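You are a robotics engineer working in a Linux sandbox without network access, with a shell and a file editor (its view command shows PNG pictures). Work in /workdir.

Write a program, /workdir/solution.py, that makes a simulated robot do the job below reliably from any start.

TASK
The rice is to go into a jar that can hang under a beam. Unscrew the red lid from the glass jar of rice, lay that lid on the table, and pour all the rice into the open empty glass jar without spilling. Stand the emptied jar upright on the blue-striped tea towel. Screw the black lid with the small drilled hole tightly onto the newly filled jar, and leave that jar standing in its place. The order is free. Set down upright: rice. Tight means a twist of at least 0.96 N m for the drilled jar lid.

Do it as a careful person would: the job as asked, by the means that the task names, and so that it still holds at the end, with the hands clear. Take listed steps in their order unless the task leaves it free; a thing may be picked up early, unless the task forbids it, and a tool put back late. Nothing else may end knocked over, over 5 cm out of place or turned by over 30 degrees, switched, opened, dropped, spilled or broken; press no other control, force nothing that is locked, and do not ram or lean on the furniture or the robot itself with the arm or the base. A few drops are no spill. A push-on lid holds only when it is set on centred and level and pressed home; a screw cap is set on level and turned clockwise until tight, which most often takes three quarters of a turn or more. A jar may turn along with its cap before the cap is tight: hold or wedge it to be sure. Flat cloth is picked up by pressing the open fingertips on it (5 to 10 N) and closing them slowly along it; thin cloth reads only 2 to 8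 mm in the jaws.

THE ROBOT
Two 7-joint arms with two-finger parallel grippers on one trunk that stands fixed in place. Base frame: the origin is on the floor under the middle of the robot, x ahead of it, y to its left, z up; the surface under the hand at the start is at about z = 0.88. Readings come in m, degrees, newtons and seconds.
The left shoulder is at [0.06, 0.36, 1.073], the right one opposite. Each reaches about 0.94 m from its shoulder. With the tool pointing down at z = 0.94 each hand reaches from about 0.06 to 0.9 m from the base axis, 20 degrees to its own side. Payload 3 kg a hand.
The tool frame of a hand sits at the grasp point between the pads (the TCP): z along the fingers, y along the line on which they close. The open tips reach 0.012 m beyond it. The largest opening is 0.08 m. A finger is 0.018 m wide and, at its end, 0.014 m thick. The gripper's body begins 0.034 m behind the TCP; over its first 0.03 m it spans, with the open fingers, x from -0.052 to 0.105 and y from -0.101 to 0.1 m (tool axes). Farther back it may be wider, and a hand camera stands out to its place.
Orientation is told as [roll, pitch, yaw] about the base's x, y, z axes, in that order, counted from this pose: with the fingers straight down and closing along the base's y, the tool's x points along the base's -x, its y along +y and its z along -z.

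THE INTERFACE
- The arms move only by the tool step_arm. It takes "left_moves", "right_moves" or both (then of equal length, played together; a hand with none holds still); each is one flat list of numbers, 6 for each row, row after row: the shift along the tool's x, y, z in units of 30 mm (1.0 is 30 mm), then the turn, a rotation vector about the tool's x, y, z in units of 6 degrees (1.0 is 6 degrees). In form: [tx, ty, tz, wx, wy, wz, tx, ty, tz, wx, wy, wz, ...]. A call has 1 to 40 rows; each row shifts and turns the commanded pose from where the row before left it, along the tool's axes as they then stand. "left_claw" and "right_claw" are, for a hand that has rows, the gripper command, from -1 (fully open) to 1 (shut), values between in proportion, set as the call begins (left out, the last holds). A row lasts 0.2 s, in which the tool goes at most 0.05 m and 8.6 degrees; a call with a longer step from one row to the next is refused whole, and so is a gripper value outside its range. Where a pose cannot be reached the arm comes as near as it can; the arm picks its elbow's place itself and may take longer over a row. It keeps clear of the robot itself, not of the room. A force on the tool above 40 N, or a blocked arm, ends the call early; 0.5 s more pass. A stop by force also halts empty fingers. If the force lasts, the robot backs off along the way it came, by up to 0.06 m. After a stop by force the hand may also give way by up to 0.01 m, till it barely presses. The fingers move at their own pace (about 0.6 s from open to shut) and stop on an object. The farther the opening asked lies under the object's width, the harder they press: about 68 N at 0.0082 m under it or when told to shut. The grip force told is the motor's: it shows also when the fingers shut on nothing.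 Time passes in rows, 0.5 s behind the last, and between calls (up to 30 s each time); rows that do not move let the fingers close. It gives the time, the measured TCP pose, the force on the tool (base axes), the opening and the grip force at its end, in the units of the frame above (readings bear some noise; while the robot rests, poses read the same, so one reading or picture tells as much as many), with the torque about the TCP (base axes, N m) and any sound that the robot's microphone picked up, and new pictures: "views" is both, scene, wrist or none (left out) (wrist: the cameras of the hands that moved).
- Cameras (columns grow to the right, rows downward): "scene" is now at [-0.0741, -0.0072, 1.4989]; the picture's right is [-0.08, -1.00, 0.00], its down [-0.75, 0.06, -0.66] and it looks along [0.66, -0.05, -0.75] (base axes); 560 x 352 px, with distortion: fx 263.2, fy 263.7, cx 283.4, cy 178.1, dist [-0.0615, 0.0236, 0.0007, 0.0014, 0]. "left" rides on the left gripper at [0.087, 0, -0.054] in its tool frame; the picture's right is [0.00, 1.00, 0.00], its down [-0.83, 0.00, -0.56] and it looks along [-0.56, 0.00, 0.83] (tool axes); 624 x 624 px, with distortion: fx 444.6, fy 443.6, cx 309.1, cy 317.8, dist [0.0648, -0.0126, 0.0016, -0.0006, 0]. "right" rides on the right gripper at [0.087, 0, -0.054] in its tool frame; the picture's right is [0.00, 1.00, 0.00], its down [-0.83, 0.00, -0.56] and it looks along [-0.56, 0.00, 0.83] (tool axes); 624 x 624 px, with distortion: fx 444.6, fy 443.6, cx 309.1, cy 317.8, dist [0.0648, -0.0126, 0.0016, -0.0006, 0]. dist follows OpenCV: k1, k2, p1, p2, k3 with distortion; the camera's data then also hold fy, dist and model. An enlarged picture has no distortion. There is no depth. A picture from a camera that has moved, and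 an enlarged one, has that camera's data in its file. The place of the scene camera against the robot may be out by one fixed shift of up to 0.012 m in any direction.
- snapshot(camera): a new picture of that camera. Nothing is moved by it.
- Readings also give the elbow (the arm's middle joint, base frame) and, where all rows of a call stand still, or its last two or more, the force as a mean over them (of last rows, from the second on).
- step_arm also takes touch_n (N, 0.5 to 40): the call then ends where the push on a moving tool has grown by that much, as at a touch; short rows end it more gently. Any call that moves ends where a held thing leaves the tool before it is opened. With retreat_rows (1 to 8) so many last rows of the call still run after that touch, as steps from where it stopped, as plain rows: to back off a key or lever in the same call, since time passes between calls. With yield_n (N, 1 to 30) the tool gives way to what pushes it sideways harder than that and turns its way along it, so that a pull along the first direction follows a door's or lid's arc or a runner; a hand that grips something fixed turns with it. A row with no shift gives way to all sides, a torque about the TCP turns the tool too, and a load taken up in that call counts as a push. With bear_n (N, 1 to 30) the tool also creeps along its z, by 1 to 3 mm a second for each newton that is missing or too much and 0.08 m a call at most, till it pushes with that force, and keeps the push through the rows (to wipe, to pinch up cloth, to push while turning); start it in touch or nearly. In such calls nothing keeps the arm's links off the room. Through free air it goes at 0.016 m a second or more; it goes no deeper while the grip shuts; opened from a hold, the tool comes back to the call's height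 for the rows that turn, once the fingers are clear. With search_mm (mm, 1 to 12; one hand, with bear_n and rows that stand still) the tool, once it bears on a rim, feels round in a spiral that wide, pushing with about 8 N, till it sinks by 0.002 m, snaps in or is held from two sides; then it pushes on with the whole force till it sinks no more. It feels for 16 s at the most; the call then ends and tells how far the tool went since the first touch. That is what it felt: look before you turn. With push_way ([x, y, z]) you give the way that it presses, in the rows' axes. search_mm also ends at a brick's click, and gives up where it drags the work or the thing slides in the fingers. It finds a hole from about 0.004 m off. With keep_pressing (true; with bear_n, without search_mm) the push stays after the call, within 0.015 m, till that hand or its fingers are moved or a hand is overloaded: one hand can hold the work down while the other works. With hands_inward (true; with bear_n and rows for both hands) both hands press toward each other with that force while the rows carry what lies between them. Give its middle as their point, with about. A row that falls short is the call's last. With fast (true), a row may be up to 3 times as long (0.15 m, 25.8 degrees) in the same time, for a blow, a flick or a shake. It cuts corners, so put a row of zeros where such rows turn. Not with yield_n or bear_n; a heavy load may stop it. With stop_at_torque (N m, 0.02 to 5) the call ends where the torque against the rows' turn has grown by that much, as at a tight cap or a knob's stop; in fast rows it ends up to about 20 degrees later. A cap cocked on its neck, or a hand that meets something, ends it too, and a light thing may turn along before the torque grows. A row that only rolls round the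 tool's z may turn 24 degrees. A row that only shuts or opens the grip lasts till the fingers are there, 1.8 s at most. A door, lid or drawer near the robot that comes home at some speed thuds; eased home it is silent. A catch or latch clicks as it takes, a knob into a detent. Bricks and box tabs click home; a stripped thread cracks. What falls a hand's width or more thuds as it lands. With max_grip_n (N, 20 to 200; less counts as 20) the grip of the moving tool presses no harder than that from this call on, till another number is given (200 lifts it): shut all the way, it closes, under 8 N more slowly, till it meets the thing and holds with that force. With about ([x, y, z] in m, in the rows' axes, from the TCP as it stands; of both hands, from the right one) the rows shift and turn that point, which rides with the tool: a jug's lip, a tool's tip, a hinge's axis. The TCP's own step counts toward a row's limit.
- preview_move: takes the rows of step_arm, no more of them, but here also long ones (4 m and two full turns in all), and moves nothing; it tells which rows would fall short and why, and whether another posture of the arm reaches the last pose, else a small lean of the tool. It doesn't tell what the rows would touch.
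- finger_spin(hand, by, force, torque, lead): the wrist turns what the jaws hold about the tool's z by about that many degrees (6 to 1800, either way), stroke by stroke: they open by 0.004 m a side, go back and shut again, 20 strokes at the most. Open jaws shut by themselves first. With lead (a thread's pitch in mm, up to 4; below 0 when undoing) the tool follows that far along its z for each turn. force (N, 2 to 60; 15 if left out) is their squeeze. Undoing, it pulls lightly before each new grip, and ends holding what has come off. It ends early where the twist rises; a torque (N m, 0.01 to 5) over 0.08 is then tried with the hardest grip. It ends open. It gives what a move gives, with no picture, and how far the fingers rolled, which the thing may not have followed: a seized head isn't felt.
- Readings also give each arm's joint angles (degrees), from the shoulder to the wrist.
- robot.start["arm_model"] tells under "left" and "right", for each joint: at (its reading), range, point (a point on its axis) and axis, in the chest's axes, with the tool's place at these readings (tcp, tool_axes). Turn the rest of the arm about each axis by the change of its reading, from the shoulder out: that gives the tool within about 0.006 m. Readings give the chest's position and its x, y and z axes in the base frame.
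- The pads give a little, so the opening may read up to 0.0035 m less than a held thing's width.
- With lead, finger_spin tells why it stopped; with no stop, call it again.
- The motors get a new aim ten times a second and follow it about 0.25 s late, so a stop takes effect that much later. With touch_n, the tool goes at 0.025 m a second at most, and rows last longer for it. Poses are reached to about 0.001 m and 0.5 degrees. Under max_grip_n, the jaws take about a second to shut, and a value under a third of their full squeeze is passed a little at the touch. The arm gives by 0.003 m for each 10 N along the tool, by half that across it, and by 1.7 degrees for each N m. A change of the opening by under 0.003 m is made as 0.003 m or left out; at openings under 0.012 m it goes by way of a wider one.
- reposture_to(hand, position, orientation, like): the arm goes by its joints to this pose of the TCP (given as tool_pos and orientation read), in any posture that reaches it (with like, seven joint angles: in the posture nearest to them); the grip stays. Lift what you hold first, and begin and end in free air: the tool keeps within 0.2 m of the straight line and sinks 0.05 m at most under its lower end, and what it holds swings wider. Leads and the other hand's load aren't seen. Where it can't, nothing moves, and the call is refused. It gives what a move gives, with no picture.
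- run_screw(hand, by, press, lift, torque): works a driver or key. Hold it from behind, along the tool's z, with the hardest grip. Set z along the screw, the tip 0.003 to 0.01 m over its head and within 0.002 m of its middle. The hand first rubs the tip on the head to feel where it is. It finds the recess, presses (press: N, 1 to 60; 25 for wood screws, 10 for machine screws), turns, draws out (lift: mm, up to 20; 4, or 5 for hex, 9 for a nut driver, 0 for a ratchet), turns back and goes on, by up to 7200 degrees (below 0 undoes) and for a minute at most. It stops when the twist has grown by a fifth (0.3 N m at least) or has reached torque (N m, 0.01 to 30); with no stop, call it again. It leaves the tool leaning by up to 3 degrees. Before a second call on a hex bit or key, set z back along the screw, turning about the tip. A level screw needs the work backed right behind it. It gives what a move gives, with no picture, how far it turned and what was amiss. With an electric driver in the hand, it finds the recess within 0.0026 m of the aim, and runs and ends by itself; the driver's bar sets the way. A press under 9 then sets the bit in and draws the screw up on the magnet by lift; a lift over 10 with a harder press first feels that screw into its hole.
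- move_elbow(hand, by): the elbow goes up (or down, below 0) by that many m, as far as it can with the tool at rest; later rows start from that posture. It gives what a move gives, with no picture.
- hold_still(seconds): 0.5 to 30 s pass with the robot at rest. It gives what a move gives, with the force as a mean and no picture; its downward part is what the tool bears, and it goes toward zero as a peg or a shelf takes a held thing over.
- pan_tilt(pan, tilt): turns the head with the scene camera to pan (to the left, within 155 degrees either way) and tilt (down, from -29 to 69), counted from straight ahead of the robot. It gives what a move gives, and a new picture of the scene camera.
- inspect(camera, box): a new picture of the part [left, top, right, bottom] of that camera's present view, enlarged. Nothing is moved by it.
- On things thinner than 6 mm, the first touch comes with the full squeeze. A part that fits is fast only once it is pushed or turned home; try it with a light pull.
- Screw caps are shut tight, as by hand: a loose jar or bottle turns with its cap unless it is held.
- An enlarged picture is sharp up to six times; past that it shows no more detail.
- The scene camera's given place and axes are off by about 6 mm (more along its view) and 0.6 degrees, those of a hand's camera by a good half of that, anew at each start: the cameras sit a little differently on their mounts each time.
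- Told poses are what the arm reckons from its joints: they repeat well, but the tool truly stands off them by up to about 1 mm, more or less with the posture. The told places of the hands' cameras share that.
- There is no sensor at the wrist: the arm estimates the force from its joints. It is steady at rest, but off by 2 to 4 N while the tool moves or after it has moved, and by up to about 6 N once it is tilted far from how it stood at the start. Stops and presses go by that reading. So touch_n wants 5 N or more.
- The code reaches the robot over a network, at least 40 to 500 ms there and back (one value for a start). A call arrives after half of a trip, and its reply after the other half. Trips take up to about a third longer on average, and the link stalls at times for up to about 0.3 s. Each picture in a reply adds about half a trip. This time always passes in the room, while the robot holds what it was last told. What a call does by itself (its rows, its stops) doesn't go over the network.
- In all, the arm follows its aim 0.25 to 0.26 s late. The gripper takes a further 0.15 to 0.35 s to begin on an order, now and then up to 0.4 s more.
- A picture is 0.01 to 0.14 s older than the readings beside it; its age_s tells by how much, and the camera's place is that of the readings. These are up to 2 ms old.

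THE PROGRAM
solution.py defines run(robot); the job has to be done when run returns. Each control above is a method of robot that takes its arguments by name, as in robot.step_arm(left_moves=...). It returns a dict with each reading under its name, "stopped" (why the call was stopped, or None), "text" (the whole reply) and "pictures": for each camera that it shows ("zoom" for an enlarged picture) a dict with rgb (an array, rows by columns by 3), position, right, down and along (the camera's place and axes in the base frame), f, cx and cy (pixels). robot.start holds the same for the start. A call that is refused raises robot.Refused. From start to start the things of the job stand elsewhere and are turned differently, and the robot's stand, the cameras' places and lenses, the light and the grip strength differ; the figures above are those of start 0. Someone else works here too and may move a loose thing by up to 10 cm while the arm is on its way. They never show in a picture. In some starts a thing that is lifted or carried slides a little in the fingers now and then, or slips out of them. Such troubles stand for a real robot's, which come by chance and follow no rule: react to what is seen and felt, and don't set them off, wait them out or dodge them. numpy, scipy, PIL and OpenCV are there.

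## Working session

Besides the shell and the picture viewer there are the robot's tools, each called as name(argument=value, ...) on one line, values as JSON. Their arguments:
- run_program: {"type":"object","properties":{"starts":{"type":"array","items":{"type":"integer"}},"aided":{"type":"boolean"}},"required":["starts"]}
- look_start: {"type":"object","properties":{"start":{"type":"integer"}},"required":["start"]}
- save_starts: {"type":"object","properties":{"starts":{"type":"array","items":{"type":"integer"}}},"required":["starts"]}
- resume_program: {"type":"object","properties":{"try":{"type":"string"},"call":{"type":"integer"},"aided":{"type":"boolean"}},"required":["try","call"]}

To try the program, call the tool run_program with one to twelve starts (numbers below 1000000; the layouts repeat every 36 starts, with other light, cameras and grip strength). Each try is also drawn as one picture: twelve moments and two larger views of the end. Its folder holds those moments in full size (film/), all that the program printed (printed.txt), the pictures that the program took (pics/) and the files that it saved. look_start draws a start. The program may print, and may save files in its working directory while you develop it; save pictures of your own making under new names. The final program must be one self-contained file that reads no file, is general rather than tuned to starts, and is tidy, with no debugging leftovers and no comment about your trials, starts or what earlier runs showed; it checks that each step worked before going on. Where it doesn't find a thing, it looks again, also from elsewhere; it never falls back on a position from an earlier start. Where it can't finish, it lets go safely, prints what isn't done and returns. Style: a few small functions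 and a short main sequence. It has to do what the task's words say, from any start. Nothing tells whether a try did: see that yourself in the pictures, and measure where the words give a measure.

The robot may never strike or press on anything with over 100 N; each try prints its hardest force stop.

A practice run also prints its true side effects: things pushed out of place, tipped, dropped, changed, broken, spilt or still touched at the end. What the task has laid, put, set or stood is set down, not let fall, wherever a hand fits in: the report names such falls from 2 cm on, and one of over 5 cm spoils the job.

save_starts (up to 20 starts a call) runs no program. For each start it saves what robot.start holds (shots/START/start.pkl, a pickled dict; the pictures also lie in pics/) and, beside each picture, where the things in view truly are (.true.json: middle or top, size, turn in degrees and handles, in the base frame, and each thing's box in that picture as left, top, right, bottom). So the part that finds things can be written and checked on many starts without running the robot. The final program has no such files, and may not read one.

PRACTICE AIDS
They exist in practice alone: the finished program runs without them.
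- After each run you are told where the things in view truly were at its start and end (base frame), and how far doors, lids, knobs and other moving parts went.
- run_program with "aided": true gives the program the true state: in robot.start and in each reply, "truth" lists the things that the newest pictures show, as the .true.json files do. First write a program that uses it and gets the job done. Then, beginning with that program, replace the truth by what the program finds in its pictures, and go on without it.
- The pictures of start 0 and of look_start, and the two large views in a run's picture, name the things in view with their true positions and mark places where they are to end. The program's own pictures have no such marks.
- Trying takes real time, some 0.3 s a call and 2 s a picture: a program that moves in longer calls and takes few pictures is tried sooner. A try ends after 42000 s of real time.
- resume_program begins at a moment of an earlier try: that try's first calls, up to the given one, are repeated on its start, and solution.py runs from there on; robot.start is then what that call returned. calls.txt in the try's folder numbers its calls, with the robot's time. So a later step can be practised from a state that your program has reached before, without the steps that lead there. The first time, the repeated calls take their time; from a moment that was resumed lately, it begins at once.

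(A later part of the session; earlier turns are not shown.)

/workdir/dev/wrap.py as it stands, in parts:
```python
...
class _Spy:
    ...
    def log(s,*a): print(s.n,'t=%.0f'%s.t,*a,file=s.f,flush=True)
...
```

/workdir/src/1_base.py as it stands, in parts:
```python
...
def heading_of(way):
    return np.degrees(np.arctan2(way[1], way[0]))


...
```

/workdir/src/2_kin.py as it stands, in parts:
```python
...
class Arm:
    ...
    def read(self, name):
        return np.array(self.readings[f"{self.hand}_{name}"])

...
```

```bash
cd /workdir && cat src/5_job.py dev/wrap.py dev/build.sh
```

```text
# ---------------------------------------------------------------- the job

def best(options, what):
    """The cheapest of some tuples that begin with a plan."""
    option = min(options, key=lambda option: option[0].cost, default=None)
    if option is None:
        raise Trouble(f"there is no clear way to {what}")
    return option


def first(plans, what):
    return best(zip(plans), what)[0]


class Job:
    """The two arms, the things on the table, and what is done with them."""

    def __init__(self, robot):
        readings = dict(robot.start)
        self.arms = [Arm(robot, hand, readings) for hand in ("left", "right")]
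        self.rice_jar = Thing("rice jar", "red", CLOSED_HEIGHT)
        self.new_jar = Thing("second jar", "glass", JAR_HEIGHT)
        self.red_lid = Thing("red lid", "red", LID_HEIGHT)
        self.black_lid = Thing("black lid", "black", LID_HEIGHT)
        self.table = Table([self.rice_jar, self.new_jar, self.red_lid, self.black_lid])
        self.new_jar_place = None
        self.holder = None

    # ---- moving about

    def other(self, arm):
        return self.arms[arm is self.arms[0]]

    def carrier(self, thing):
        return next((arm for arm in self.arms if arm.load is thing), None)

    def room(self, arm, but=(), other_postures=None):
        other = self.other(arm)
        postures = other.posture[None] if other_postures is None else np.array(other_postures)
        return Room(arm.links, self.table, other.links.balls(postures), but)

    def here(self, arm):
        return [Plan([[arm.pose]], [arm.posture])]

    def travel(self, arm, posture):
        if np.abs(arm.posture - posture).max() > 0.12:
            arm.travel(posture, self.room(arm))

    def start_plan(self, arm, plan):
        self.travel(arm, plan.postures[0])
        arm.move(plan.legs[0][0])

    def rest(self, arm):
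        """Set down what the hand carries, let go and take it out of the way."""
        if arm.load and arm.holds:
            self.put(arm, self.table.free_spots(arm.pose[:2, 3], 10))
        if arm.read("width") < 0.078:
            arm.jaws(False)
        if height_of(arm.pose) < 0.2:
            arm.move(*drawing_back(arm.pose))
        self.travel(arm, REST)

    def withdraw(self):
        """Rest both hands, the upper one first."""
        for arm in sorted(self.arms, key=lambda arm: arm.pose[2, 2]):
            with contextlib.suppress(Trouble):
                self.rest(arm)

    # ---- looking

    def look(self, arm, thing):
        """Measure a thing in a new picture; return how far it is from where it was thought to be."""
        grid = level_grid(thing.xy, 0.16, 0.0005)
        score = likeness(arm.picture(), grid, thing)
        xy, match = peak(grid, score * (self.table.distance_to_things(grid, [thing]) > 0.05))
        if match < 0.41:
            thing.xy = None
            raise Trouble(f"the {thing.name} is not where it was")
        shift, thing.xy = np.linalg.norm(xy - thing.xy), xy
        return shift

    def confirm(self, arm, thing, slack=0.012):
        if self.look(arm, thing) > slack:
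            raise Trouble(f"the {thing.name} has moved")

    def survey(self, lookout):
        """Pictures of the table by each hand, from a lookout and from the side."""
        pictures = []
        self.withdraw()
        for arm in self.arms:
            for posture in (lookout, REST):
                self.travel(arm, posture)
                pictures.append(arm.picture())
        return pictures

    def hover(self, thing, arms, plan_for=plan_reach):
        """Bring the hand that has the best plan for a thing over it."""
        plan, arm = best([(plan, arm) for arm in arms for plan in plan_for(self.room(arm, [thing], [REST]), thing)],
                         f"reach the {thing.name}")
        self.rest(self.other(arm))
        self.start_plan(arm, plan)
        return arm

    def find(self, thing):
        """Search the table for a thing that has no known place, and check each guess from nearby."""
        for lookout in LOOKOUTS[::-1]:
            if thing.xy is None:
                for thing.xy in self.table.guesses(self.survey(lookout), thing):
                    with contextlib.suppress(Trouble):
                        self.look(self.hover(thing, self.arms), thing)
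                        return
                    thing.xy = None
        if thing.xy is None:
            raise Trouble(f"the {thing.name} is not to be found")

    def check(self, thing):
        """Look at a thing from above, and search for it if it is not there."""
        with contextlib.suppress(Trouble):
            self.look(self.hover(thing, self.arms), thing)
        self.find(thing)

    def calibrate(self, arm, thing):
        """Find how far the hand camera is off: that error turns with the hand, the thing does not."""
        self.hover(thing, [arm], lambda room, thing: plan_reach(room, thing, TURNING))
        start, seen, terms = arm.pose, [], []
        for turn in (0, 60, -60):
            arm.move(placed(start, thing.xy, thing.top + LOOK_HEIGHT, turn), turn=8)
            self.look(arm, thing)
            seen.append(thing.xy)
            terms.append(np.hstack([np.eye(2), arm.pose[:2, :2]]))
        answer = np.linalg.lstsq(np.vstack(terms), np.hstack(seen), rcond=None)[0]
        if np.abs(np.vstack(terms) @ answer - np.hstack(seen)).max() > 0.002:
            raise Trouble(f"the {thing.name} has moved")
        thing.xy, arm.camera_error = answer[:2], arm.camera_error + answer[2:]

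    # ---- handling

    def pick(self, arm, thing, grip):
        """Take a thing by its top, from the hand's place over it."""
        self.confirm(arm, thing)
        goal = from_above(thing.xy, grip.height, heading_of(arm.pose[:3, 0]))
        arm.move(at_height(goal, thing.top + 0.04), at_height(goal, thing.top + 0.03))
        arm.move(goal, reach=0.004, touch_n=8)
        if height_of(arm.pose) > grip.height + 0.003:
            raise Trouble(f"the fingers did not get round the {thing.name}")
        arm.jaws(True)
        arm.load, arm.grip, thing.xy = thing, grip, None

    def put(self, arm, spots):
        """Carry the hand's load to one of the spots, set it down and draw back."""
        thing = arm.load
        plan = first(plan_set_down(self.here(arm), self.room(arm), spots, arm.grip), f"set the {thing.name} down")
        arm.move(*plan.legs[1])
        arm.touch_down(arm.grip.height)
        thing.xy = (arm.pose @ [0, 0, HOLD_SHORT, 1])[:2]
        arm.jaws(False)
        arm.move(*drawing_back(arm.pose))

    def shift(self, thing, grip, spots):
        """Carry a thing by its top to one of the spots."""
        arm = self.hover(thing, self.arms, lambda room, thing: plan_set_down(plan_pick(room, thing, grip), room, spots, grip))
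        self.pick(arm, thing, grip)
        self.put(arm, spots)
        self.check(thing)

    def plan_fetch(self, twister, hold):
        """Plans for bringing the black lid to the jar that the other hand holds."""
        jar, lid, holding = self.new_jar, self.black_lid, hold.postures[1:2]
        picks = plan_pick(self.room(twister, [lid], holding), lid, BY_EDGE)
        return plan_cap(picks[:20], self.room(twister, [lid, jar], holding), jar, heading_of(hold.legs[0][0][:3, 2]))

    def plan_hold(self, jar):
        """Ways to hold a jar for all that is still to be done with it: (plan, holder, the other hand's plan)."""
        found = []
        for holder, twister in (self.arms, self.arms[::-1]):
            room = self.room(holder, [jar], [REST])
            holds = plan_grasp(room, jar.xy)
            tops = {id(hold.postures[1]): plan_reach(self.room(twister, [jar], hold.postures[1:2]), jar, TWISTING,
                                                     [heading_of(hold.legs[0][0][:3, 2])]) for hold in holds}
            holds = [hold for hold in holds if tops[id(hold.postures[1])]]
            if jar is self.rice_jar:
                holds = plan_set_down(plan_pour(holds, room, self.new_jar.xy), room, self.table.towel_spots(), BY_SIDE)
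            for hold in holds[:12]:
                top = tops[id(hold.postures[1])][0]
                fetches = self.plan_fetch(twister, hold) if jar is self.new_jar and jar.colour == "glass" else [top]
                if fetches:
                    found.append((Plan(hold.legs, hold.postures, hold.cost + fetches[0].cost), holder, top))
        return found

    def bring_in_reach(self, jar):
        """The best way to hold a jar; if there is none, it is first carried to a place that has one."""
        place, found = jar.xy, self.plan_hold(jar)
        for jar.xy in [] if found else self.table.free_spots(EASY_PLACE, 8, [jar]):
            spot, fits = jar.xy, self.plan_hold(jar)
            jar.xy = place
            if fits:
                if jar is self.new_jar and self.new_jar_place is None:
                    self.new_jar_place = place
                self.shift(jar, BY_NECK, [spot])
                found = self.plan_hold(jar)
                break
        return best(found, f"hold the {jar.name}")

    def hold(self, jar):
        """Take a jar from the side while the other hand watches it from above."""
        self.find(jar)
        hold, holder, top = self.bring_in_reach(jar)
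        twister, heading = self.other(holder), heading_of(hold.legs[0][0][:3, 2])
        self.rest(twister)
        self.start_plan(holder, hold)
        self.confirm(holder, jar)
        holder.move(hold.legs[1][0])
        self.start_plan(twister, top)
        self.confirm(twister, jar)
        holder.move(from_side(jar.xy, heading, back=0.05), from_side(jar.xy, heading), reach=0.01)
        holder.jaws(True)
        self.confirm(twister, jar)
        self.holder = holder
        return hold, twister, heading

    def regrip(self, arm, jar, heading):
        """Take a jar's lid afresh."""
        arm.jaws(False)
        arm.move(from_above(jar.xy, max(LID_GRIP, height_of(arm.pose)), heading), turn=8)
        arm.move(from_above(jar.xy, LID_GRIP, heading), reach=0.005)
        arm.jaws(True)

    def plan_view(self, watcher, target, pour):
        """How the free hand can watch the target while the other follows a plan to pour into it."""
        links, postures = self.other(watcher).links, [pour.postures[1][None]]
        for pose in pour.legs[2][:len(TILTS)]:
            postures.append(links.follow(postures[-1], pose[None], 4)[0])
        room = self.room(watcher, other_postures=np.vstack(postures))
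        return plan_watch(room, target, links.balls(postures[LAST_LOOK], BY_SIDE.balls)[0])

    # ---- the steps

    def look_round(self):
        pictures, things = self.survey(LOOKOUTS[0]), [self.rice_jar, self.black_lid, self.new_jar]
        for thing in things:
            thing.xy = next(self.table.guesses(pictures, thing))
        self.table.see_towel(pictures)
        if self.table.towel.max() < 0.07:
            raise Trouble("the towel is not to be found")
        self.table.see_clutter(pictures)
        for thing in things:
            self.check(thing)
        for arm in self.arms:
            shoulder = arm.links.points[0, :2]
            self.calibrate(arm, min(things[:2], key=lambda thing: abs(np.linalg.norm(thing.xy - shoulder) - 0.45)))

    def unscrew(self):
        jar = self.rice_jar
        if jar.colour != "red":
            return
        self.find(self.new_jar)
        _, twister, heading = self.hold(jar)
        twister.move(from_above(jar.xy, jar.top + 0.03, heading - STROKE))
        for stroke in range(10):
            self.regrip(twister, jar, heading - STROKE)
            twister.step([[0, 0, 0, 0, 0, -STROKE / 42]] * 14)
            if stroke and not twister.move(shifted(twister.pose, 0.012 * UP), reach=0.003, touch_n=8) and twister.holds:
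                jar.colour, jar.top, twister.load, twister.grip = "glass", JAR_HEIGHT, self.red_lid, BY_EDGE
                return twister.move(at_height(twister.pose, jar.top + CARRY_LIFT + 0.02))
        raise Trouble("the red lid does not come off")

    def lay_lid(self):
        lid, arm = self.red_lid, self.carrier(self.red_lid)
        if arm:
            self.put(arm, self.table.free_spots(arm.links.points[0, :2], 12))
            arm.move(at_height(arm.pose, lid.top + LOOK_HEIGHT))
            self.confirm(arm, lid)
        else:
            self.find(lid)
            self.shift(lid, BY_EDGE, self.table.free_spots(lid.xy, 6, [lid]))

    def pour(self):
        jar, target = self.rice_jar, self.new_jar
        self.find(target)
        if not (self.holder and self.holder.holds):
            self.hold(jar)
        holder, watcher = self.holder, self.other(self.holder)
        self.rest(watcher)
        room, rim = self.room(holder, [jar]), rim_height(holder)
        plans = plan_set_down(plan_pour(self.here(holder), room, target.xy), room, self.table.towel_spots(), BY_SIDE)
        plan, view = best(islice(((plan, view) for plan in plans for view in self.plan_view(watcher, target, plan)), 1), "pour")
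        holder.load, holder.grip, jar.xy = jar, BY_SIDE, None
        holder.move(*plan.legs[1])
        beside, place = plan.legs[1][-1], target.xy
        try:
            holder.move(*tipping(beside, place, TILTS[:LAST_LOOK]), turn=4)
            self.start_plan(watcher, view)
            self.confirm(watcher, target, 0.006)
            slid = np.clip(rim - rim_height(holder), 0, 0.02)
            holder.move(*tipping(beside, place, TILTS[LAST_LOOK:], slid), turn=1.2)
            holder.call("hold_still", seconds=1.5)
        finally:
            tilt = np.degrees(np.arccos(holder.pose[2, 0]))
            holder.move(*tipping(beside, place, [at for at in TILTS[::-1] if at < tilt] + [0]))
        watcher.picture()

    def stand_on_towel(self):
        jar, holder = self.rice_jar, self.carrier(self.rice_jar)
        if holder:
            self.rest(self.other(holder))
            self.put(holder, self.table.towel_spots())
            self.check(jar)
        else:
            self.table.see_towel(self.survey(LOOKOUTS[0]))
            self.find(jar)
            self.shift(jar, BY_NECK, self.table.towel_spots())
        self.table.see_towel([arm.picture() for arm in self.arms])
        if not self.table.on_towel(jar.xy):
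            raise Trouble("the emptied jar is not on the towel")

    def screw_on(self):
        jar, lid = self.new_jar, self.black_lid
        if jar.colour == "glass":
            self.find(lid)
        hold, twister, heading = self.hold(jar)
        if jar.colour == "glass":
            self.start_plan(twister, first(self.plan_fetch(twister, hold), "fetch the black lid"))
            self.pick(twister, lid, BY_EDGE)
            plan = first(plan_cap(self.here(twister), self.room(twister, [jar]), jar, heading), "bring the black lid")
            twister.move(*plan.legs[1])
            twister.touch_down(LID_GRIP)
            twister.step(np.zeros((5, 6)), bear_n=10, search_mm=5)
            jar.colour, jar.top = "black", CLOSED_HEIGHT
        for stroke in range(8):
            self.regrip(twister, jar, heading + STROKE)
            slack = self.holder.read("wrist_torque")[2]
            stopped = twister.step([[0, 0, 0, 0, 0, STROKE / 84]] * 28, bear_n=8, stop_at_torque=TIGHT)
            if stopped or abs(self.holder.read("wrist_torque")[2] - slack) > 1.15:
                return self.withdraw()
        raise Trouble("the black lid does not get tight")

    def put_back(self):
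        self.check(self.new_jar)
        if self.new_jar_place is not None:
            self.shift(self.new_jar, BY_NECK, [self.new_jar_place])
        self.withdraw()


def run(robot):
    warnings.filterwarnings("ignore", message="Gimbal lock")
    job = Job(robot)
    steps = [("finding the things", job.look_round),
             ("unscrewing the red lid", job.unscrew),
             ("laying the red lid on the table", job.lay_lid),
             ("pouring the rice", job.pour),
             ("standing the emptied jar on the towel", job.stand_on_towel),
             ("screwing the black lid on", job.screw_on),
             ("leaving the filled jar in its place", job.put_back)]
    for index, (name, step) in enumerate(steps):
        for _ in range(ATTEMPTS):
            try:
                step()
                break
            except (Trouble, robot.Refused) as trouble:
                print(f"While {name}: {trouble}.")
                job.withdraw()
        else:
            print("Not done:", "; ".join(name for name, _ in steps[index:]))
            return
    print("Done.")


# ---- dev harness (never in the final file)
import time as _time, traceback as _tb
_run=run
class _Spy:
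    def __init__(s,r): s._r=r; s.start=r.start; s.Refused=r.Refused; s.T={}; s.K={}; s.n=0; s.t=0; s.f=open('log.txt','w'); s.j=open('calls.jsonl','w'); s.note(r.start,'start',{})
    def log(s,*a): print(s.n,'t=%.0f'%s.t,*a,file=s.f,flush=True)
    def dump(s,name,k,o): print(__import__('json').dumps(dict(n=s.n,name=name,args=k,**{a:b for a,b in o.items() if a not in('pictures','arm_model')}),default=lambda x:np.asarray(x).tolist()),file=s.j,flush=True)
    def note(s,o,name,k):
        s.t=o.get('t',s.t); s.o=o
        for t in o.get('truth',[]) or []:
            if 'jar' in t['name'] or 'towel' in t['name']:
                old=s.T.get(t['name']); s.T[t['name']]=t
                if old and (np.abs(np.subtract(old['centre'],t['centre'])).max()>.0025 or abs(old.get('tilt',0)-t.get('tilt',0))>2):
                    rel=''
                    for a in _J.arms if _J else []:
                        if a.hand+'_tool_pos' in o:
                            R=Rotation.from_euler('xyz',o[a.hand+'_orientation'],degrees=True).as_matrix()*[-1,1,-1]; d=R.T@(np.array(t['centre'])-o[a.hand+'_tool_pos'])
                            if np.linalg.norm(d)<.09: rel+=f' in {a.hand} {np.round(d*1e3).astype(int)}'
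                    key=np.array([int(x) for x in __import__('re').findall(r'-?\d+',rel)][:3] or [99]*3); last=s.K.get(t['name']); s.K[t['name']]=key
                    if not rel or last is None or np.abs(key-last).max()>1 : s.log('   moved',t['name'],t['centre'],'tilt',t.get('tilt'),rel or 'FREE (was %s)'%old['centre'])
        if name=='step_arm' and ('stop_at_torque' in k or 'touch_n' in k or 'bear_n' in k or o['stopped']):
            h='left' if 'left_moves' in k else 'right'; g='right' if h=='left' else 'left'; L=s.T.get('drilled jar lid',{}); J=s.T.get('jam jar',{})
            s.log('  ',h,{a:b for a,b in k.items() if 'moves' not in a},o[h+'_tool_pos'],'F',o[h+'_contact_force'],'Tz',o[h+'_wrist_torque'][2],o[g+'_wrist_torque'][2],'w',o[h+'_width'],'g',o[h+'_grip_force'],(o['stopped'] or '')[20:110],*(('lid',L.get('yaw'),L.get('centre'),'jar',J.get('yaw')) if 'bear_n' in k else ()))
    def __getattr__(s,name):
        def f(**k):
            try: o=getattr(s._r,name)(**k)
            except s.Refused as e: s.log('REFUSED',name,str(e)[:200]); s.dump(name,k,{'refused':str(e)}); raise
            s.n+=1; s.dump(name,k,o); s.note(o,name,k); return o
        return f
_J=None
_NAMES={'rice jar':'rice jar','second jar':'jam jar','red lid':'jar lid','black lid':'drilled jar lid'}
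def run(robot):
    S=_Spy(robot); np.set_printoptions(precision=4,suppress=True,linewidth=200)
    def trace(cls,name):
        f=getattr(cls,name)
        def g(self,*a,**k):
            global _J
            if cls is Job: _J=self
            t0=_time.time()
            if name not in('look','plan_hold'): S.log(name,*[getattr(x,'name',None) or getattr(x,'hand','') for x in a])
            try: r=f(self,*a,**k)
            except Trouble as e: S.log('  !!',name,e); raise
            if name=='look':
                T=S.T.get(_NAMES[a[1].name]); S.log('  look',a[0].hand,a[1].name,a[1].xy,'shift %.1f'%(r*1e3),'match %.2f'%_peak[-1],'err',T and np.round((a[1].xy-T['centre'][:2])*1e3,1),'tool',T and np.round((a[1].xy-T['centre'][:2])@a[0].pose[:2,:2]*1e3,1))
            if name=='plan_hold': S.log('  plan_hold',a[0].name,a[0].xy,r and (r[0].hand,round(heading_of(r[1].legs[0][0][:3,2])),round(r[1].cost,1),round(r[2].cost,1)),'%.0fs'%(_time.time()-t0))
            if name=='calibrate': S.log('  camera_error',a[0].camera_error*1e3)
            return r
        setattr(cls,name,g)
    global peak
    _peak=[0]; _p=peak
    def peak(g,s):
        r=_p(g,s); _peak.append(r[1]); return r
    if not hasattr(Job,'_t'):
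        Job._t=1
        for n in 'look plan_hold calibrate pick put shift_jar hold find survey look_round unscrew lay_lid pour watch stand_on_towel screw_on put_back withdraw'.split():
            if hasattr(Job,n): trace(Job,n)
    try: _run(S)
    except Exception: S.log(_tb.format_exc()); print(_tb.format_exc()[-600:])
#!/bin/sh
cd /workdir; cat src/*.py > solution.py; [ "$1" = dev ] && cat dev/wrap.py >> solution.py; python3 -m py_compile solution.py && wc -l solution.py
```

```bash
cd /workdir && python3 - <<'E'
s=open('dev/wrap.py').read()
s=s.replace("""r and (r[0].hand,round(heading_of(r[1].legs[0][0][:3,2])),round(r[1].cost,1),round(r[2].cost,1))""","""len(r),[(x[1].hand,round(heading_of(x[0].legs[0][0][:3,2])),round(x[0].cost,1)) for x in sorted(r,key=lambda x:x[0].cost)[:2]]""")
s=s.replace("shift_jar hold find survey","shift check hold survey").replace(" watch "," ")
s=s.replace("""    if not hasattr(Job,'_t'):""","""    global rim_height
    _rh=rim_height
    def rim_height(arm):
        r=_rh(arm); T=S.T.get('rice jar'); S.log('  rim_height',r,'true',T and np.round((np.linalg.inv(arm.pose)@[*T['centre'],1])[:3],4)); return r
    if not hasattr(Job,'_t'):""")
open('dev/wrap.py','w').write(s)
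E
dev/build.sh dev
```

```text
1073 solution.py
```

run_program(starts=[41,42,45,37], aided=true)

```text
start 41: the program ran to its end; ended at 622 s after 357 calls; force stops 12, the hardest at 72 N; side effects: jar a was pushed out of place; jar a/cap is still touched; picture: runs/023_start41/film.png
truly, at the start (base frame, m): rice jar middle [0.374, -0.255, 0.942], turned -29.0 degrees; jam jar middle [0.419, -0.015, 0.942], turned 105.0 degrees; tea towel middle [0.672, 0.25, 0.881], its own corners [[0.488, 0.379, 0.882], [0.486, 0.136, 0.881], [0.847, 0.127, 0.882], [0.85, 0.37, 0.882]], 100% lying open; jar lid middle [0.374, -0.255, 1.001], turned -29.0 degrees; drill driver chuck middle [0.613, -0.455, 1.098], turned to 0.0 degrees (shut 0.0, open 360.0); timber block middle [0.54, -0.16, 0.902], turned -86.0 degrees; gear slider middle [0.564, -0.54, 1.133], slid to 0.0 (shut 0.0, open 0.01); wood screw middle [0.514, -0.349, 0.887], turned 16.0 degrees; drill driver direction switch middle [0.568, -0.526, 1.062], slid to 0.004 (shut -0.004, open 0.004); drill driver trigger middle [0.58, -0.513, 1.043], slid to -0.0 (shut 0.0, open 0.009); wood screw middle [0.503, -0.35, 0.887], turned -29.0 degrees; wood screw middle [0.547, -0.349, 0.887], turned 166.0 degrees; wood screw middle [0.529, -0.35, 0.887], turned -19.0 degrees; screw tin middle [0.53, -0.35, 0.888], turned -90.0 degrees
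truly, at the end (base frame, m): rice jar middle [0.703, 0.252, 0.943], turned 31.0 degrees; jam jar middle [0.656, 0.053, 0.943], turned -83.0 degrees; tea towel middle [0.672, 0.25, 0.881], its own corners [[0.488, 0.379, 0.882], [0.486, 0.136, 0.881], [0.847, 0.127, 0.882], [0.85, 0.37, 0.882]], 100% lying open; drilled jar lid middle [0.655, 0.053, 1.004], turned 55.0 degrees; timber block middle [0.54, -0.16, 0.902], turned -86.0 degrees; timber block middle [0.8, -0.2, 0.902], turned -97.0 degrees; cross screwdriver middle [0.67, -0.35, 0.895], turned -82.0 degrees; wood screw middle [0.557, -0.35, 0.887], turned -149.0 degrees; screw tin middle [0.53, -0.35, 0.888], turned -90.0 degrees; wood screw middle [0.529, -0.35, 0.887], turned -19.0 degrees
truly, parts that move: drill driver chuck turns from 0 (shut) to 360 (open) degrees: 0 at the start, -0.2 to 0 on the way, -0.2 at the end; gear slider slides from 0 (shut) to 10 (open) mm: 0 at the start, 0 to 0 on the way, 0 at the end; drill driver direction switch slides from -4 (shut) to 4 (open) mm: 4 at the start, 4 to 4 on the way, 4 at the end; drill driver trigger slides from 0 (shut) to 9 (open) mm: -0 at the start, -0 to -0 on the way, -0 at the end; drill driver battery release turns from 0 (shut) to 10 (open) degrees: -0 at the start, -0 to -0 on the way, -0 at the end
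While screwing the black lid on: the right arm did not get through: out of reach.
While screwing the black lid on: the right arm did not get through: stopped in row 5 (right hand): it sank and bears again, or is held from two sides; the commanded pose is now the measured one.
While screwing the black lid on: the black lid is not to be found.
While screwing the black lid on: the black lid is not to be found.
Not done: screwing the black lid on; leaving the filled jar in its place

start 42: the program ran to its end; ended at 724 s after 363 calls; force stops 2, the hardest at 61 N; side effects: jar a was pushed out of place; picture: runs/023_start42/film.png
truly, at the start (base frame, m): rice jar middle [0.291, -0.147, 0.942], turned -135.0 degrees; jam jar middle [0.34, 0.006, 0.942], turned -114.0 degrees; tea towel middle [0.672, 0.25, 0.881], its own corners [[0.488, 0.379, 0.882], [0.486, 0.136, 0.881], [0.847, 0.127, 0.882], [0.85, 0.37, 0.882]], 100% lying open; drill driver chuck middle [0.613, -0.455, 1.098], turned to 0.0 degrees (shut 0.0, open 360.0); jar lid middle [0.291, -0.147, 1.001], turned -135.0 degrees; timber block middle [0.54, -0.16, 0.902], turned -86.0 degrees; drill driver trigger middle [0.58, -0.513, 1.043], slid to -0.0 (shut 0.0, open 0.009)
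truly, at the end (base frame, m): rice jar middle [0.706, 0.263, 0.943], turned -75.0 degrees; jam jar middle [0.431, 0.046, 0.942], turned -128.0 degrees; tea towel middle [0.672, 0.25, 0.881], its own corners [[0.488, 0.379, 0.882], [0.486, 0.136, 0.881], [0.847, 0.127, 0.882], [0.85, 0.37, 0.882]], 100% lying open; gear slider middle [0.564, -0.54, 1.133], slid to 0.0 (shut 0.0, open 0.01); drill driver direction switch middle [0.568, -0.526, 1.062], slid to 0.004 (shut -0.004, open 0.004); drill driver chuck middle [0.613, -0.455, 1.098], turned to 0.0 degrees (shut 0.0, open 360.0); drill driver middle [0.56, -0.536, 1.017], turned 55.0 degrees; drill driver trigger middle [0.58, -0.513, 1.043], slid to -0.0 (shut 0.0, open 0.009); battery pack middle [0.574, -0.523, 0.906], turned 53.0 degrees
truly, parts that move: drill driver chuck turns from 0 (shut) to 360 (open) degrees: 0 at the start, 0 to 0 on the way, 0 at the end; drill driver trigger slides from 0 (shut) to 9 (open) mm: -0 at the start, -0 to -0 on the way, -0 at the end; drill driver battery release turns from 0 (shut) to 10 (open) degrees: -0 at the start, -0 to -0 on the way, -0 at the end; drill driver direction switch slides from -4 (shut) to 4 (open) mm: 4 at the start, 4 to 4 on the way, 4 at the end; gear slider slides from 0 (shut) to 10 (open) mm: 0 at the start, 0 to 0 on the way, 0 at the end
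While screwing the black lid on: the right arm did not get through: stopped in row 5 (right hand): it sank and bears again, or is held from two sides; the commanded pose is now the measured one.
While screwing the black lid on: the second jar is not where it was.
Done.

start 45: the program ran to its end; ended at 411 s after 209 calls; force stops 0; side effects: none; picture: runs/023_start45/film.png
truly, at the start (base frame, m): rice jar middle [0.396, -0.384, 0.942], turned 161.0 degrees; jam jar middle [0.505, 0.024, 0.942], turned 62.0 degrees; tea towel middle [0.772, 0.199, 0.881], its own corners [[0.588, 0.329, 0.882], [0.586, 0.086, 0.881], [0.947, 0.077, 0.882], [0.95, 0.32, 0.882]], 100% lying open; jar lid middle [0.396, -0.384, 1.001], turned 161.0 degrees; drilled jar lid middle [0.44, 0.14, 0.885], turned -90.0 degrees; drill driver chuck middle [0.713, -0.505, 1.098], turned to 0.0 degrees (shut 0.0, open 360.0); gear slider middle [0.664, -0.591, 1.133], slid to 0.0 (shut 0.0, open 0.01)
truly, at the end (base frame, m): rice jar middle [0.682, 0.205, 0.944], turned -165.0 degrees; jam jar middle [0.504, 0.024, 0.942], turned 59.0 degrees; tea towel middle [0.772, 0.199, 0.881], its own corners [[0.588, 0.329, 0.882], [0.586, 0.086, 0.881], [0.947, 0.077, 0.882], [0.95, 0.32, 0.882]], 100% lying open; drill driver direction switch middle [0.667, -0.576, 1.062], slid to 0.004 (shut -0.004, open 0.004); drill driver chuck middle [0.713, -0.505, 1.098], turned to 0.0 degrees (shut 0.0, open 360.0); drill driver middle [0.66, -0.586, 1.017], turned 55.0 degrees; drill driver trigger middle [0.68, -0.563, 1.043], slid to -0.0 (shut 0.0, open 0.009)
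truly, parts that move: drill driver chuck turns from 0 (shut) to 360 (open) degrees: 0 at the start, 0 to 0 on the way, 0 at the end; gear slider slides from 0 (shut) to 10 (open) mm: 0 at the start, 0 to 0 on the way, 0 at the end; drill driver direction switch slides from -4 (shut) to 4 (open) mm: 4 at the start, 4 to 4 on the way, 4 at the end; drill driver trigger slides from 0 (shut) to 9 (open) mm: -0 at the start, -0 to -0 on the way, -0 at the end; drill driver battery release turns from 0 (shut) to 10 (open) degrees: -0 at the start, -0 to -0 on the way, -0 at the end
Done.

start 37: the program ran to its end; ended at 720 s after 314 calls; force stops 1, the hardest at 40 N; side effects: none; picture: runs/023_start37/film.png
truly, at the start (base frame, m): rice jar middle [0.361, -0.346, 0.942], turned 161.0 degrees; jam jar middle [0.344, -0.096, 0.942], turned -82.0 degrees; tea towel middle [0.672, 0.2, 0.881], its own corners [[0.488, 0.329, 0.882], [0.486, 0.086, 0.881], [0.847, 0.077, 0.882], [0.85, 0.32, 0.882]], 100% lying open; drill driver chuck middle [0.613, -0.505, 1.098], turned to 0.0 degrees (shut 0.0, open 360.0); gear slider middle [0.564, -0.59, 1.133], slid to 0.0 (shut 0.0, open 0.01); jar lid middle [0.361, -0.346, 1.001], turned 161.0 degrees; drill driver trigger middle [0.58, -0.563, 1.043], slid to -0.0 (shut 0.0, open 0.009); drill driver middle [0.56, -0.586, 1.017], turned 55.0 degrees; timber block middle [0.54, -0.21, 0.902], turned -86.0 degrees; wood screw middle [0.514, -0.399, 0.887], turned 16.0 degrees; wood screw middle [0.547, -0.399, 0.887], turned 166.0 degrees; wood screw middle [0.529, -0.4, 0.887], turned -19.0 degrees; wood screw middle [0.503, -0.4, 0.887], turned -29.0 degrees; wood screw middle [0.557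, -0.4, 0.887], turned -149.0 degrees; screw tin middle [0.53, -0.4, 0.888], turned -90.0 degrees; cross screwdriver middle [0.67, -0.4, 0.895], turned -82.0 degrees
truly, at the end (base frame, m): rice jar middle [0.581, 0.208, 0.943], turned -135.0 degrees; jam jar middle [0.343, -0.097, 0.942], turned -84.0 degrees; tea towel middle [0.672, 0.2, 0.881], its own corners [[0.488, 0.329, 0.882], [0.486, 0.086, 0.881], [0.847, 0.077, 0.882], [0.85, 0.32, 0.882]], 100% lying open; gear slider middle [0.564, -0.59, 1.133], slid to 0.0 (shut 0.0, open 0.01); drill driver chuck middle [0.613, -0.505, 1.098], turned to 0.0 degrees (shut 0.0, open 360.0); drill driver middle [0.56, -0.586, 1.017], turned 55.0 degrees; drill driver trigger middle [0.58, -0.563, 1.043], slid to -0.0 (shut 0.0, open 0.009); battery pack middle [0.574, -0.573, 0.906], turned 53.0 degrees; drill driver battery release middle [0.602, -0.524, 0.91], turned to -0.0 degrees (shut 0.0, open 10.0)
truly, parts that move: drill driver chuck turns from 0 (shut) to 360 (open) degrees: 0 at the start, 0 to 0 on the way, 0 at the end; gear slider slides from 0 (shut) to 10 (open) mm: 0 at the start, 0 to 0 on the way, 0 at the end; drill driver trigger slides from 0 (shut) to 9 (open) mm: -0 at the start, -0 to -0 on the way, -0 at the end; drill driver battery release turns from 0 (shut) to 10 (open) degrees: -0 at the start, -0 to -0 on the way, -0 at the end; drill driver direction switch slides from -4 (shut) to 4 (open) mm: 4 at the start, 4 to 4 on the way, 4 at the end
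While pouring the rice: the second jar has moved.
While screwing the black lid on: the left arm did not get through: stopped in row 4 (right hand): the force on the tool passed its limit at 40 N (the readings are from after the stop); the commanded pose is now the measured one.
Done.
```

```bash
cd /workdir && cut -c1-230 runs/023_start41/log.txt | grep -v "moved .* in " | sed -n '1,200p' | awk '/screw_on/{f=1} f' | head -90
```

```text
149 t=267 screw_on
149 t=267 hold second jar
149 t=267   plan_hold second jar [ 0.4188 -0.015 ] 14 [('left', 15, np.float64(25.3)), ('left', 15, np.float64(26.1))] 7s
154 t=280   look left second jar [ 0.4198 -0.016 ] shift 1.4 match 0.62 err [ 0.8 -1. ] tool [-0.   1.2]
161 t=291   look right second jar [ 0.4198 -0.0155] shift 0.5 match 0.61 err [ 0.8 -0.5] tool [0.6 0.7]
164 t=296   look right second jar [ 0.4198 -0.0155] shift 0.0 match 0.62 err [ 0.8 -0.5] tool [0.6 0.7]
169 t=305 REFUSED reposture_to it found no way there; nothing moved
170 t=313   !! screw_on the right arm did not get through: out of reach
170 t=313 withdraw
180 t=334 screw_on
180 t=334 hold second jar
180 t=334   plan_hold second jar [ 0.4198 -0.0155] 14 [('left', 15, np.float64(25.4)), ('left', 15, np.float64(26.2))] 8s
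186 t=349   look left second jar [ 0.4193 -0.016 ] shift 0.7 match 0.61 err [ 0.3 -1. ] tool [0. 1.]
193 t=361   look right second jar [ 0.4198 -0.016 ] shift 0.5 match 0.60 err [ 0.8 -1. ] tool [0.5 1.2]
196 t=365   look right second jar [ 0.4198 -0.0165] shift 0.5 match 0.63 err [ 0.8 -0.5] tool [0.6 0.7]
201 t=374 REFUSED reposture_to it found no way there; nothing moved
203 t=383 pick right black lid 
204 t=383   look right black lid [0.3409 0.189 ] shift 1.5 match 0.66 err [ 0.9 -1. ] tool [-0.4  1.3]
206 t=388    right {'touch_n': 8} [0.3407, 0.1892, 0.8923] F [1.2, 0.1, 0.0] Tz 0.07 -0.4 w 0.0796 g 0.1 
209 t=398    right {'touch_n': 6} [0.4207, -0.0155, 1.0172] F [-0.3, -1.1, 0.6] Tz 0.07 -0.62 w 0.0683 g 67.7 ight hand): the force on the tool changed by as much as was asked; the commanded pose now 
210 t=399    right {'touch_n': 6} [0.42, -0.0163, 1.0113] F [1.1, -0.4, 2.9] Tz 0.09 -0.49 w 0.0683 g 68.1 ght hand): the force on the tool changed by as much as was asked; the commanded pose now l
211 t=400    right {'touch_n': 6} [0.4201, -0.0162, 1.0113] F [0.5, 0.2, 2.4] Tz 0.1 -0.42 w 0.0683 g 68.0 ght hand): the force on the tool changed by as much as was asked; the commanded pose now l
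212 t=408    right {'bear_n': 10, 'search_mm': 5} [0.4227, -0.018, 1.0117] F [-0.1, 1.4, 1.1] Tz 0.03 -0.38 w 0.0683 g 67.8 ght hand): it sank and bears again, or is held from two sides; the commanded pose is now t lid -108.0 [0.4
212 t=408   !! screw_on the right arm did not get through: stopped in row 5 (right hand): it sank and bears again, or is held from two sides; the commanded pose is now the measured one
212 t=408 withdraw
212 t=408 put right 
213 t=410    right {} [0.4545, -0.0048, 1.0153] F [1.9, -1.6, 1.9] Tz 0.05 -0.42 w 0.0683 g 67.9 ght hand): the force on the tool passed its limit at 49 N (the readings are from after the
213 t=410   !! put the right arm did not get through: stopped in row 5 (right hand): the force on the tool passed its limit at 49 N (the readings are from after the stop); the commanded pose is now the measured one
222 t=426 screw_on
222 t=426 survey 
222 t=426 withdraw
222 t=426 put right 
223 t=430    right {} [0.6021, 0.0226, 1.0149] F [1.1, -1.7, 2.0] Tz 0.12 -0.1 w 0.0683 g 67.8 ight hand): the force on the tool passed its limit at 48 N (the readings are from after th
223 t=430   !! put the right arm did not get through: stopped in row 13 (right hand): the force on the tool passed its limit at 48 N (the readings are from after the stop); the commanded pose is now the measured one
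249 t=465   !! look the black lid is not where it was
255 t=473   !! look the black lid is not where it was
255 t=473 put right 
256 t=477    right {} [0.634, 0.0239, 1.0142] F [-0.1, 0.4, 2.1] Tz 0.02 0.05 w 0.0683 g 67.3 ight hand): the force on the tool passed its limit at 58 N (the readings are from after th
256 t=477   !! put the right arm did not get through: stopped in row 12 (right hand): the force on the tool passed its limit at 58 N (the readings are from after the stop); the commanded pose is now the measured one
256 t=477 survey 
256 t=477 withdraw
256 t=477 put right 
257 t=479    right {} [0.6328, 0.0214, 1.0137] F [1.2, -0.7, 3.4] Tz 0.0 -0.01 w 0.0683 g 68.0 ght hand): the force on the tool passed its limit at 72 N (the readings are from after the
257 t=479   !! put the right arm did not get through: stopped in row 7 (right hand): the force on the tool passed its limit at 72 N (the readings are from after the stop); the commanded pose is now the measured one
286 t=518   !! look the black lid is not where it was
294 t=529   !! look the black lid is not where it was
294 t=529   !! screw_on the black lid is not to be found
294 t=529 withdraw
294 t=529 put right 
295 t=532    right {} [0.4341, -0.421, 1.0134] F [0.3, 0.6, 2.3] Tz 0.05 -0.13 w 0.0683 g 67.6 ight hand): the force on the tool passed its limit at 60 N (the readings are from after th
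295 t=532   !! put the right arm did not get through: stopped in row 12 (right hand): the force on the tool passed its limit at 60 N (the readings are from after the stop); the commanded pose is now the measured one
295 t=532 screw_on
295 t=532 survey 
295 t=532 withdraw
295 t=532 put right 
296 t=534    right {} [0.4318, -0.4199, 1.0132] F [-0.3, 0.1, 1.5] Tz 0.12 -0.15 w 0.0683 g 67.6 ght hand): the force on the tool passed its limit at 49 N (the readings are from after the
296 t=534   !! put the right arm did not get through: stopped in row 7 (right hand): the force on the tool passed its limit at 49 N (the readings are from after the stop); the commanded pose is now the measured one
321 t=566   !! look the black lid is not where it was
321 t=566 put right 
322 t=570    right {} [0.4338, -0.4214, 1.0125] F [2.8, -1.2, 0.7] Tz 0.04 -0.09 w 0.0683 g 67.7 ight hand): the force on the tool passed its limit at 48 N (the readings are from after th
322 t=570   !! put the right arm did not get through: stopped in row 12 (right hand): the force on the tool passed its limit at 48 N (the readings are from after the stop); the commanded pose is now the measured one
322 t=570 put right 
323 t=572    right {} [0.4334, -0.4218, 1.0123] F [1.4, -0.7, 0.3] Tz 0.05 -0.1 w 0.0683 g 67.7 ght hand): the force on the tool passed its limit at 48 N (the readings are from after the
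323 t=572   !! put the right arm did not get through: stopped in row 7 (right hand): the force on the tool passed its limit at 48 N (the readings are from after the stop); the commanded pose is now the measured one
323 t=572 survey 
323 t=572 withdraw
323 t=572 put right 
324 t=574    right {} [0.4345, -0.4208, 1.0113] F [-0.6, -0.7, -1.4] Tz 0.09 0.0 w 0.0683 g 67.8 ght hand): the force on the tool passed its limit at 60 N (the readings are from after the
324 t=574   !! put the right arm did not get through: stopped in row 7 (right hand): the force on the tool passed its limit at 60 N (the readings are from after the stop); the commanded pose is now the measured one
352 t=613   !! look the black lid is not where it was
352 t=613 put right 
353 t=617    right {} [0.6367, 0.0532, 1.0076] F [1.8, 0.9, -1.3] Tz 0.1 -0.04 w 0.0683 g 68.2 ight hand): the force on the tool passed its limit at 61 N (the readings are from after th
353 t=617   !! put the right arm did not get through: stopped in row 14 (right hand): the force on the tool passed its limit at 61 N (the readings are from after the stop); the commanded pose is now the measured one
353 t=617 put right 
354 t=620    right {} [0.6468, 0.0535, 1.0065] F [0.4, 1.1, 1.0] Tz 0.12 0.02 w 0.0683 g 66.5 ght hand): the force on the tool passed its limit at 55 N (the readings are from after the
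354 t=620   !! put the right arm did not get through: stopped in row 8 (right hand): the force on the tool passed its limit at 55 N (the readings are from after the stop); the commanded pose is now the measured one
354 t=620   !! screw_on the black lid is not to be found
354 t=620 withdraw
354 t=620 put right 
355 t=622    right {} [0.6547, 0.0523, 1.0048] F [2.3, 0.6, 2.5] Tz 0.02 0.01 w 0.0683 g 66.6 ght hand): the force on the tool passed its limit at 68 N (the readings are from after the
355 t=622   !! put the right arm did not get through: stopped in row 7 (right hand): the force on the tool passed its limit at 68 N (the readings are from after the stop); the commanded pose is now the measured one
```

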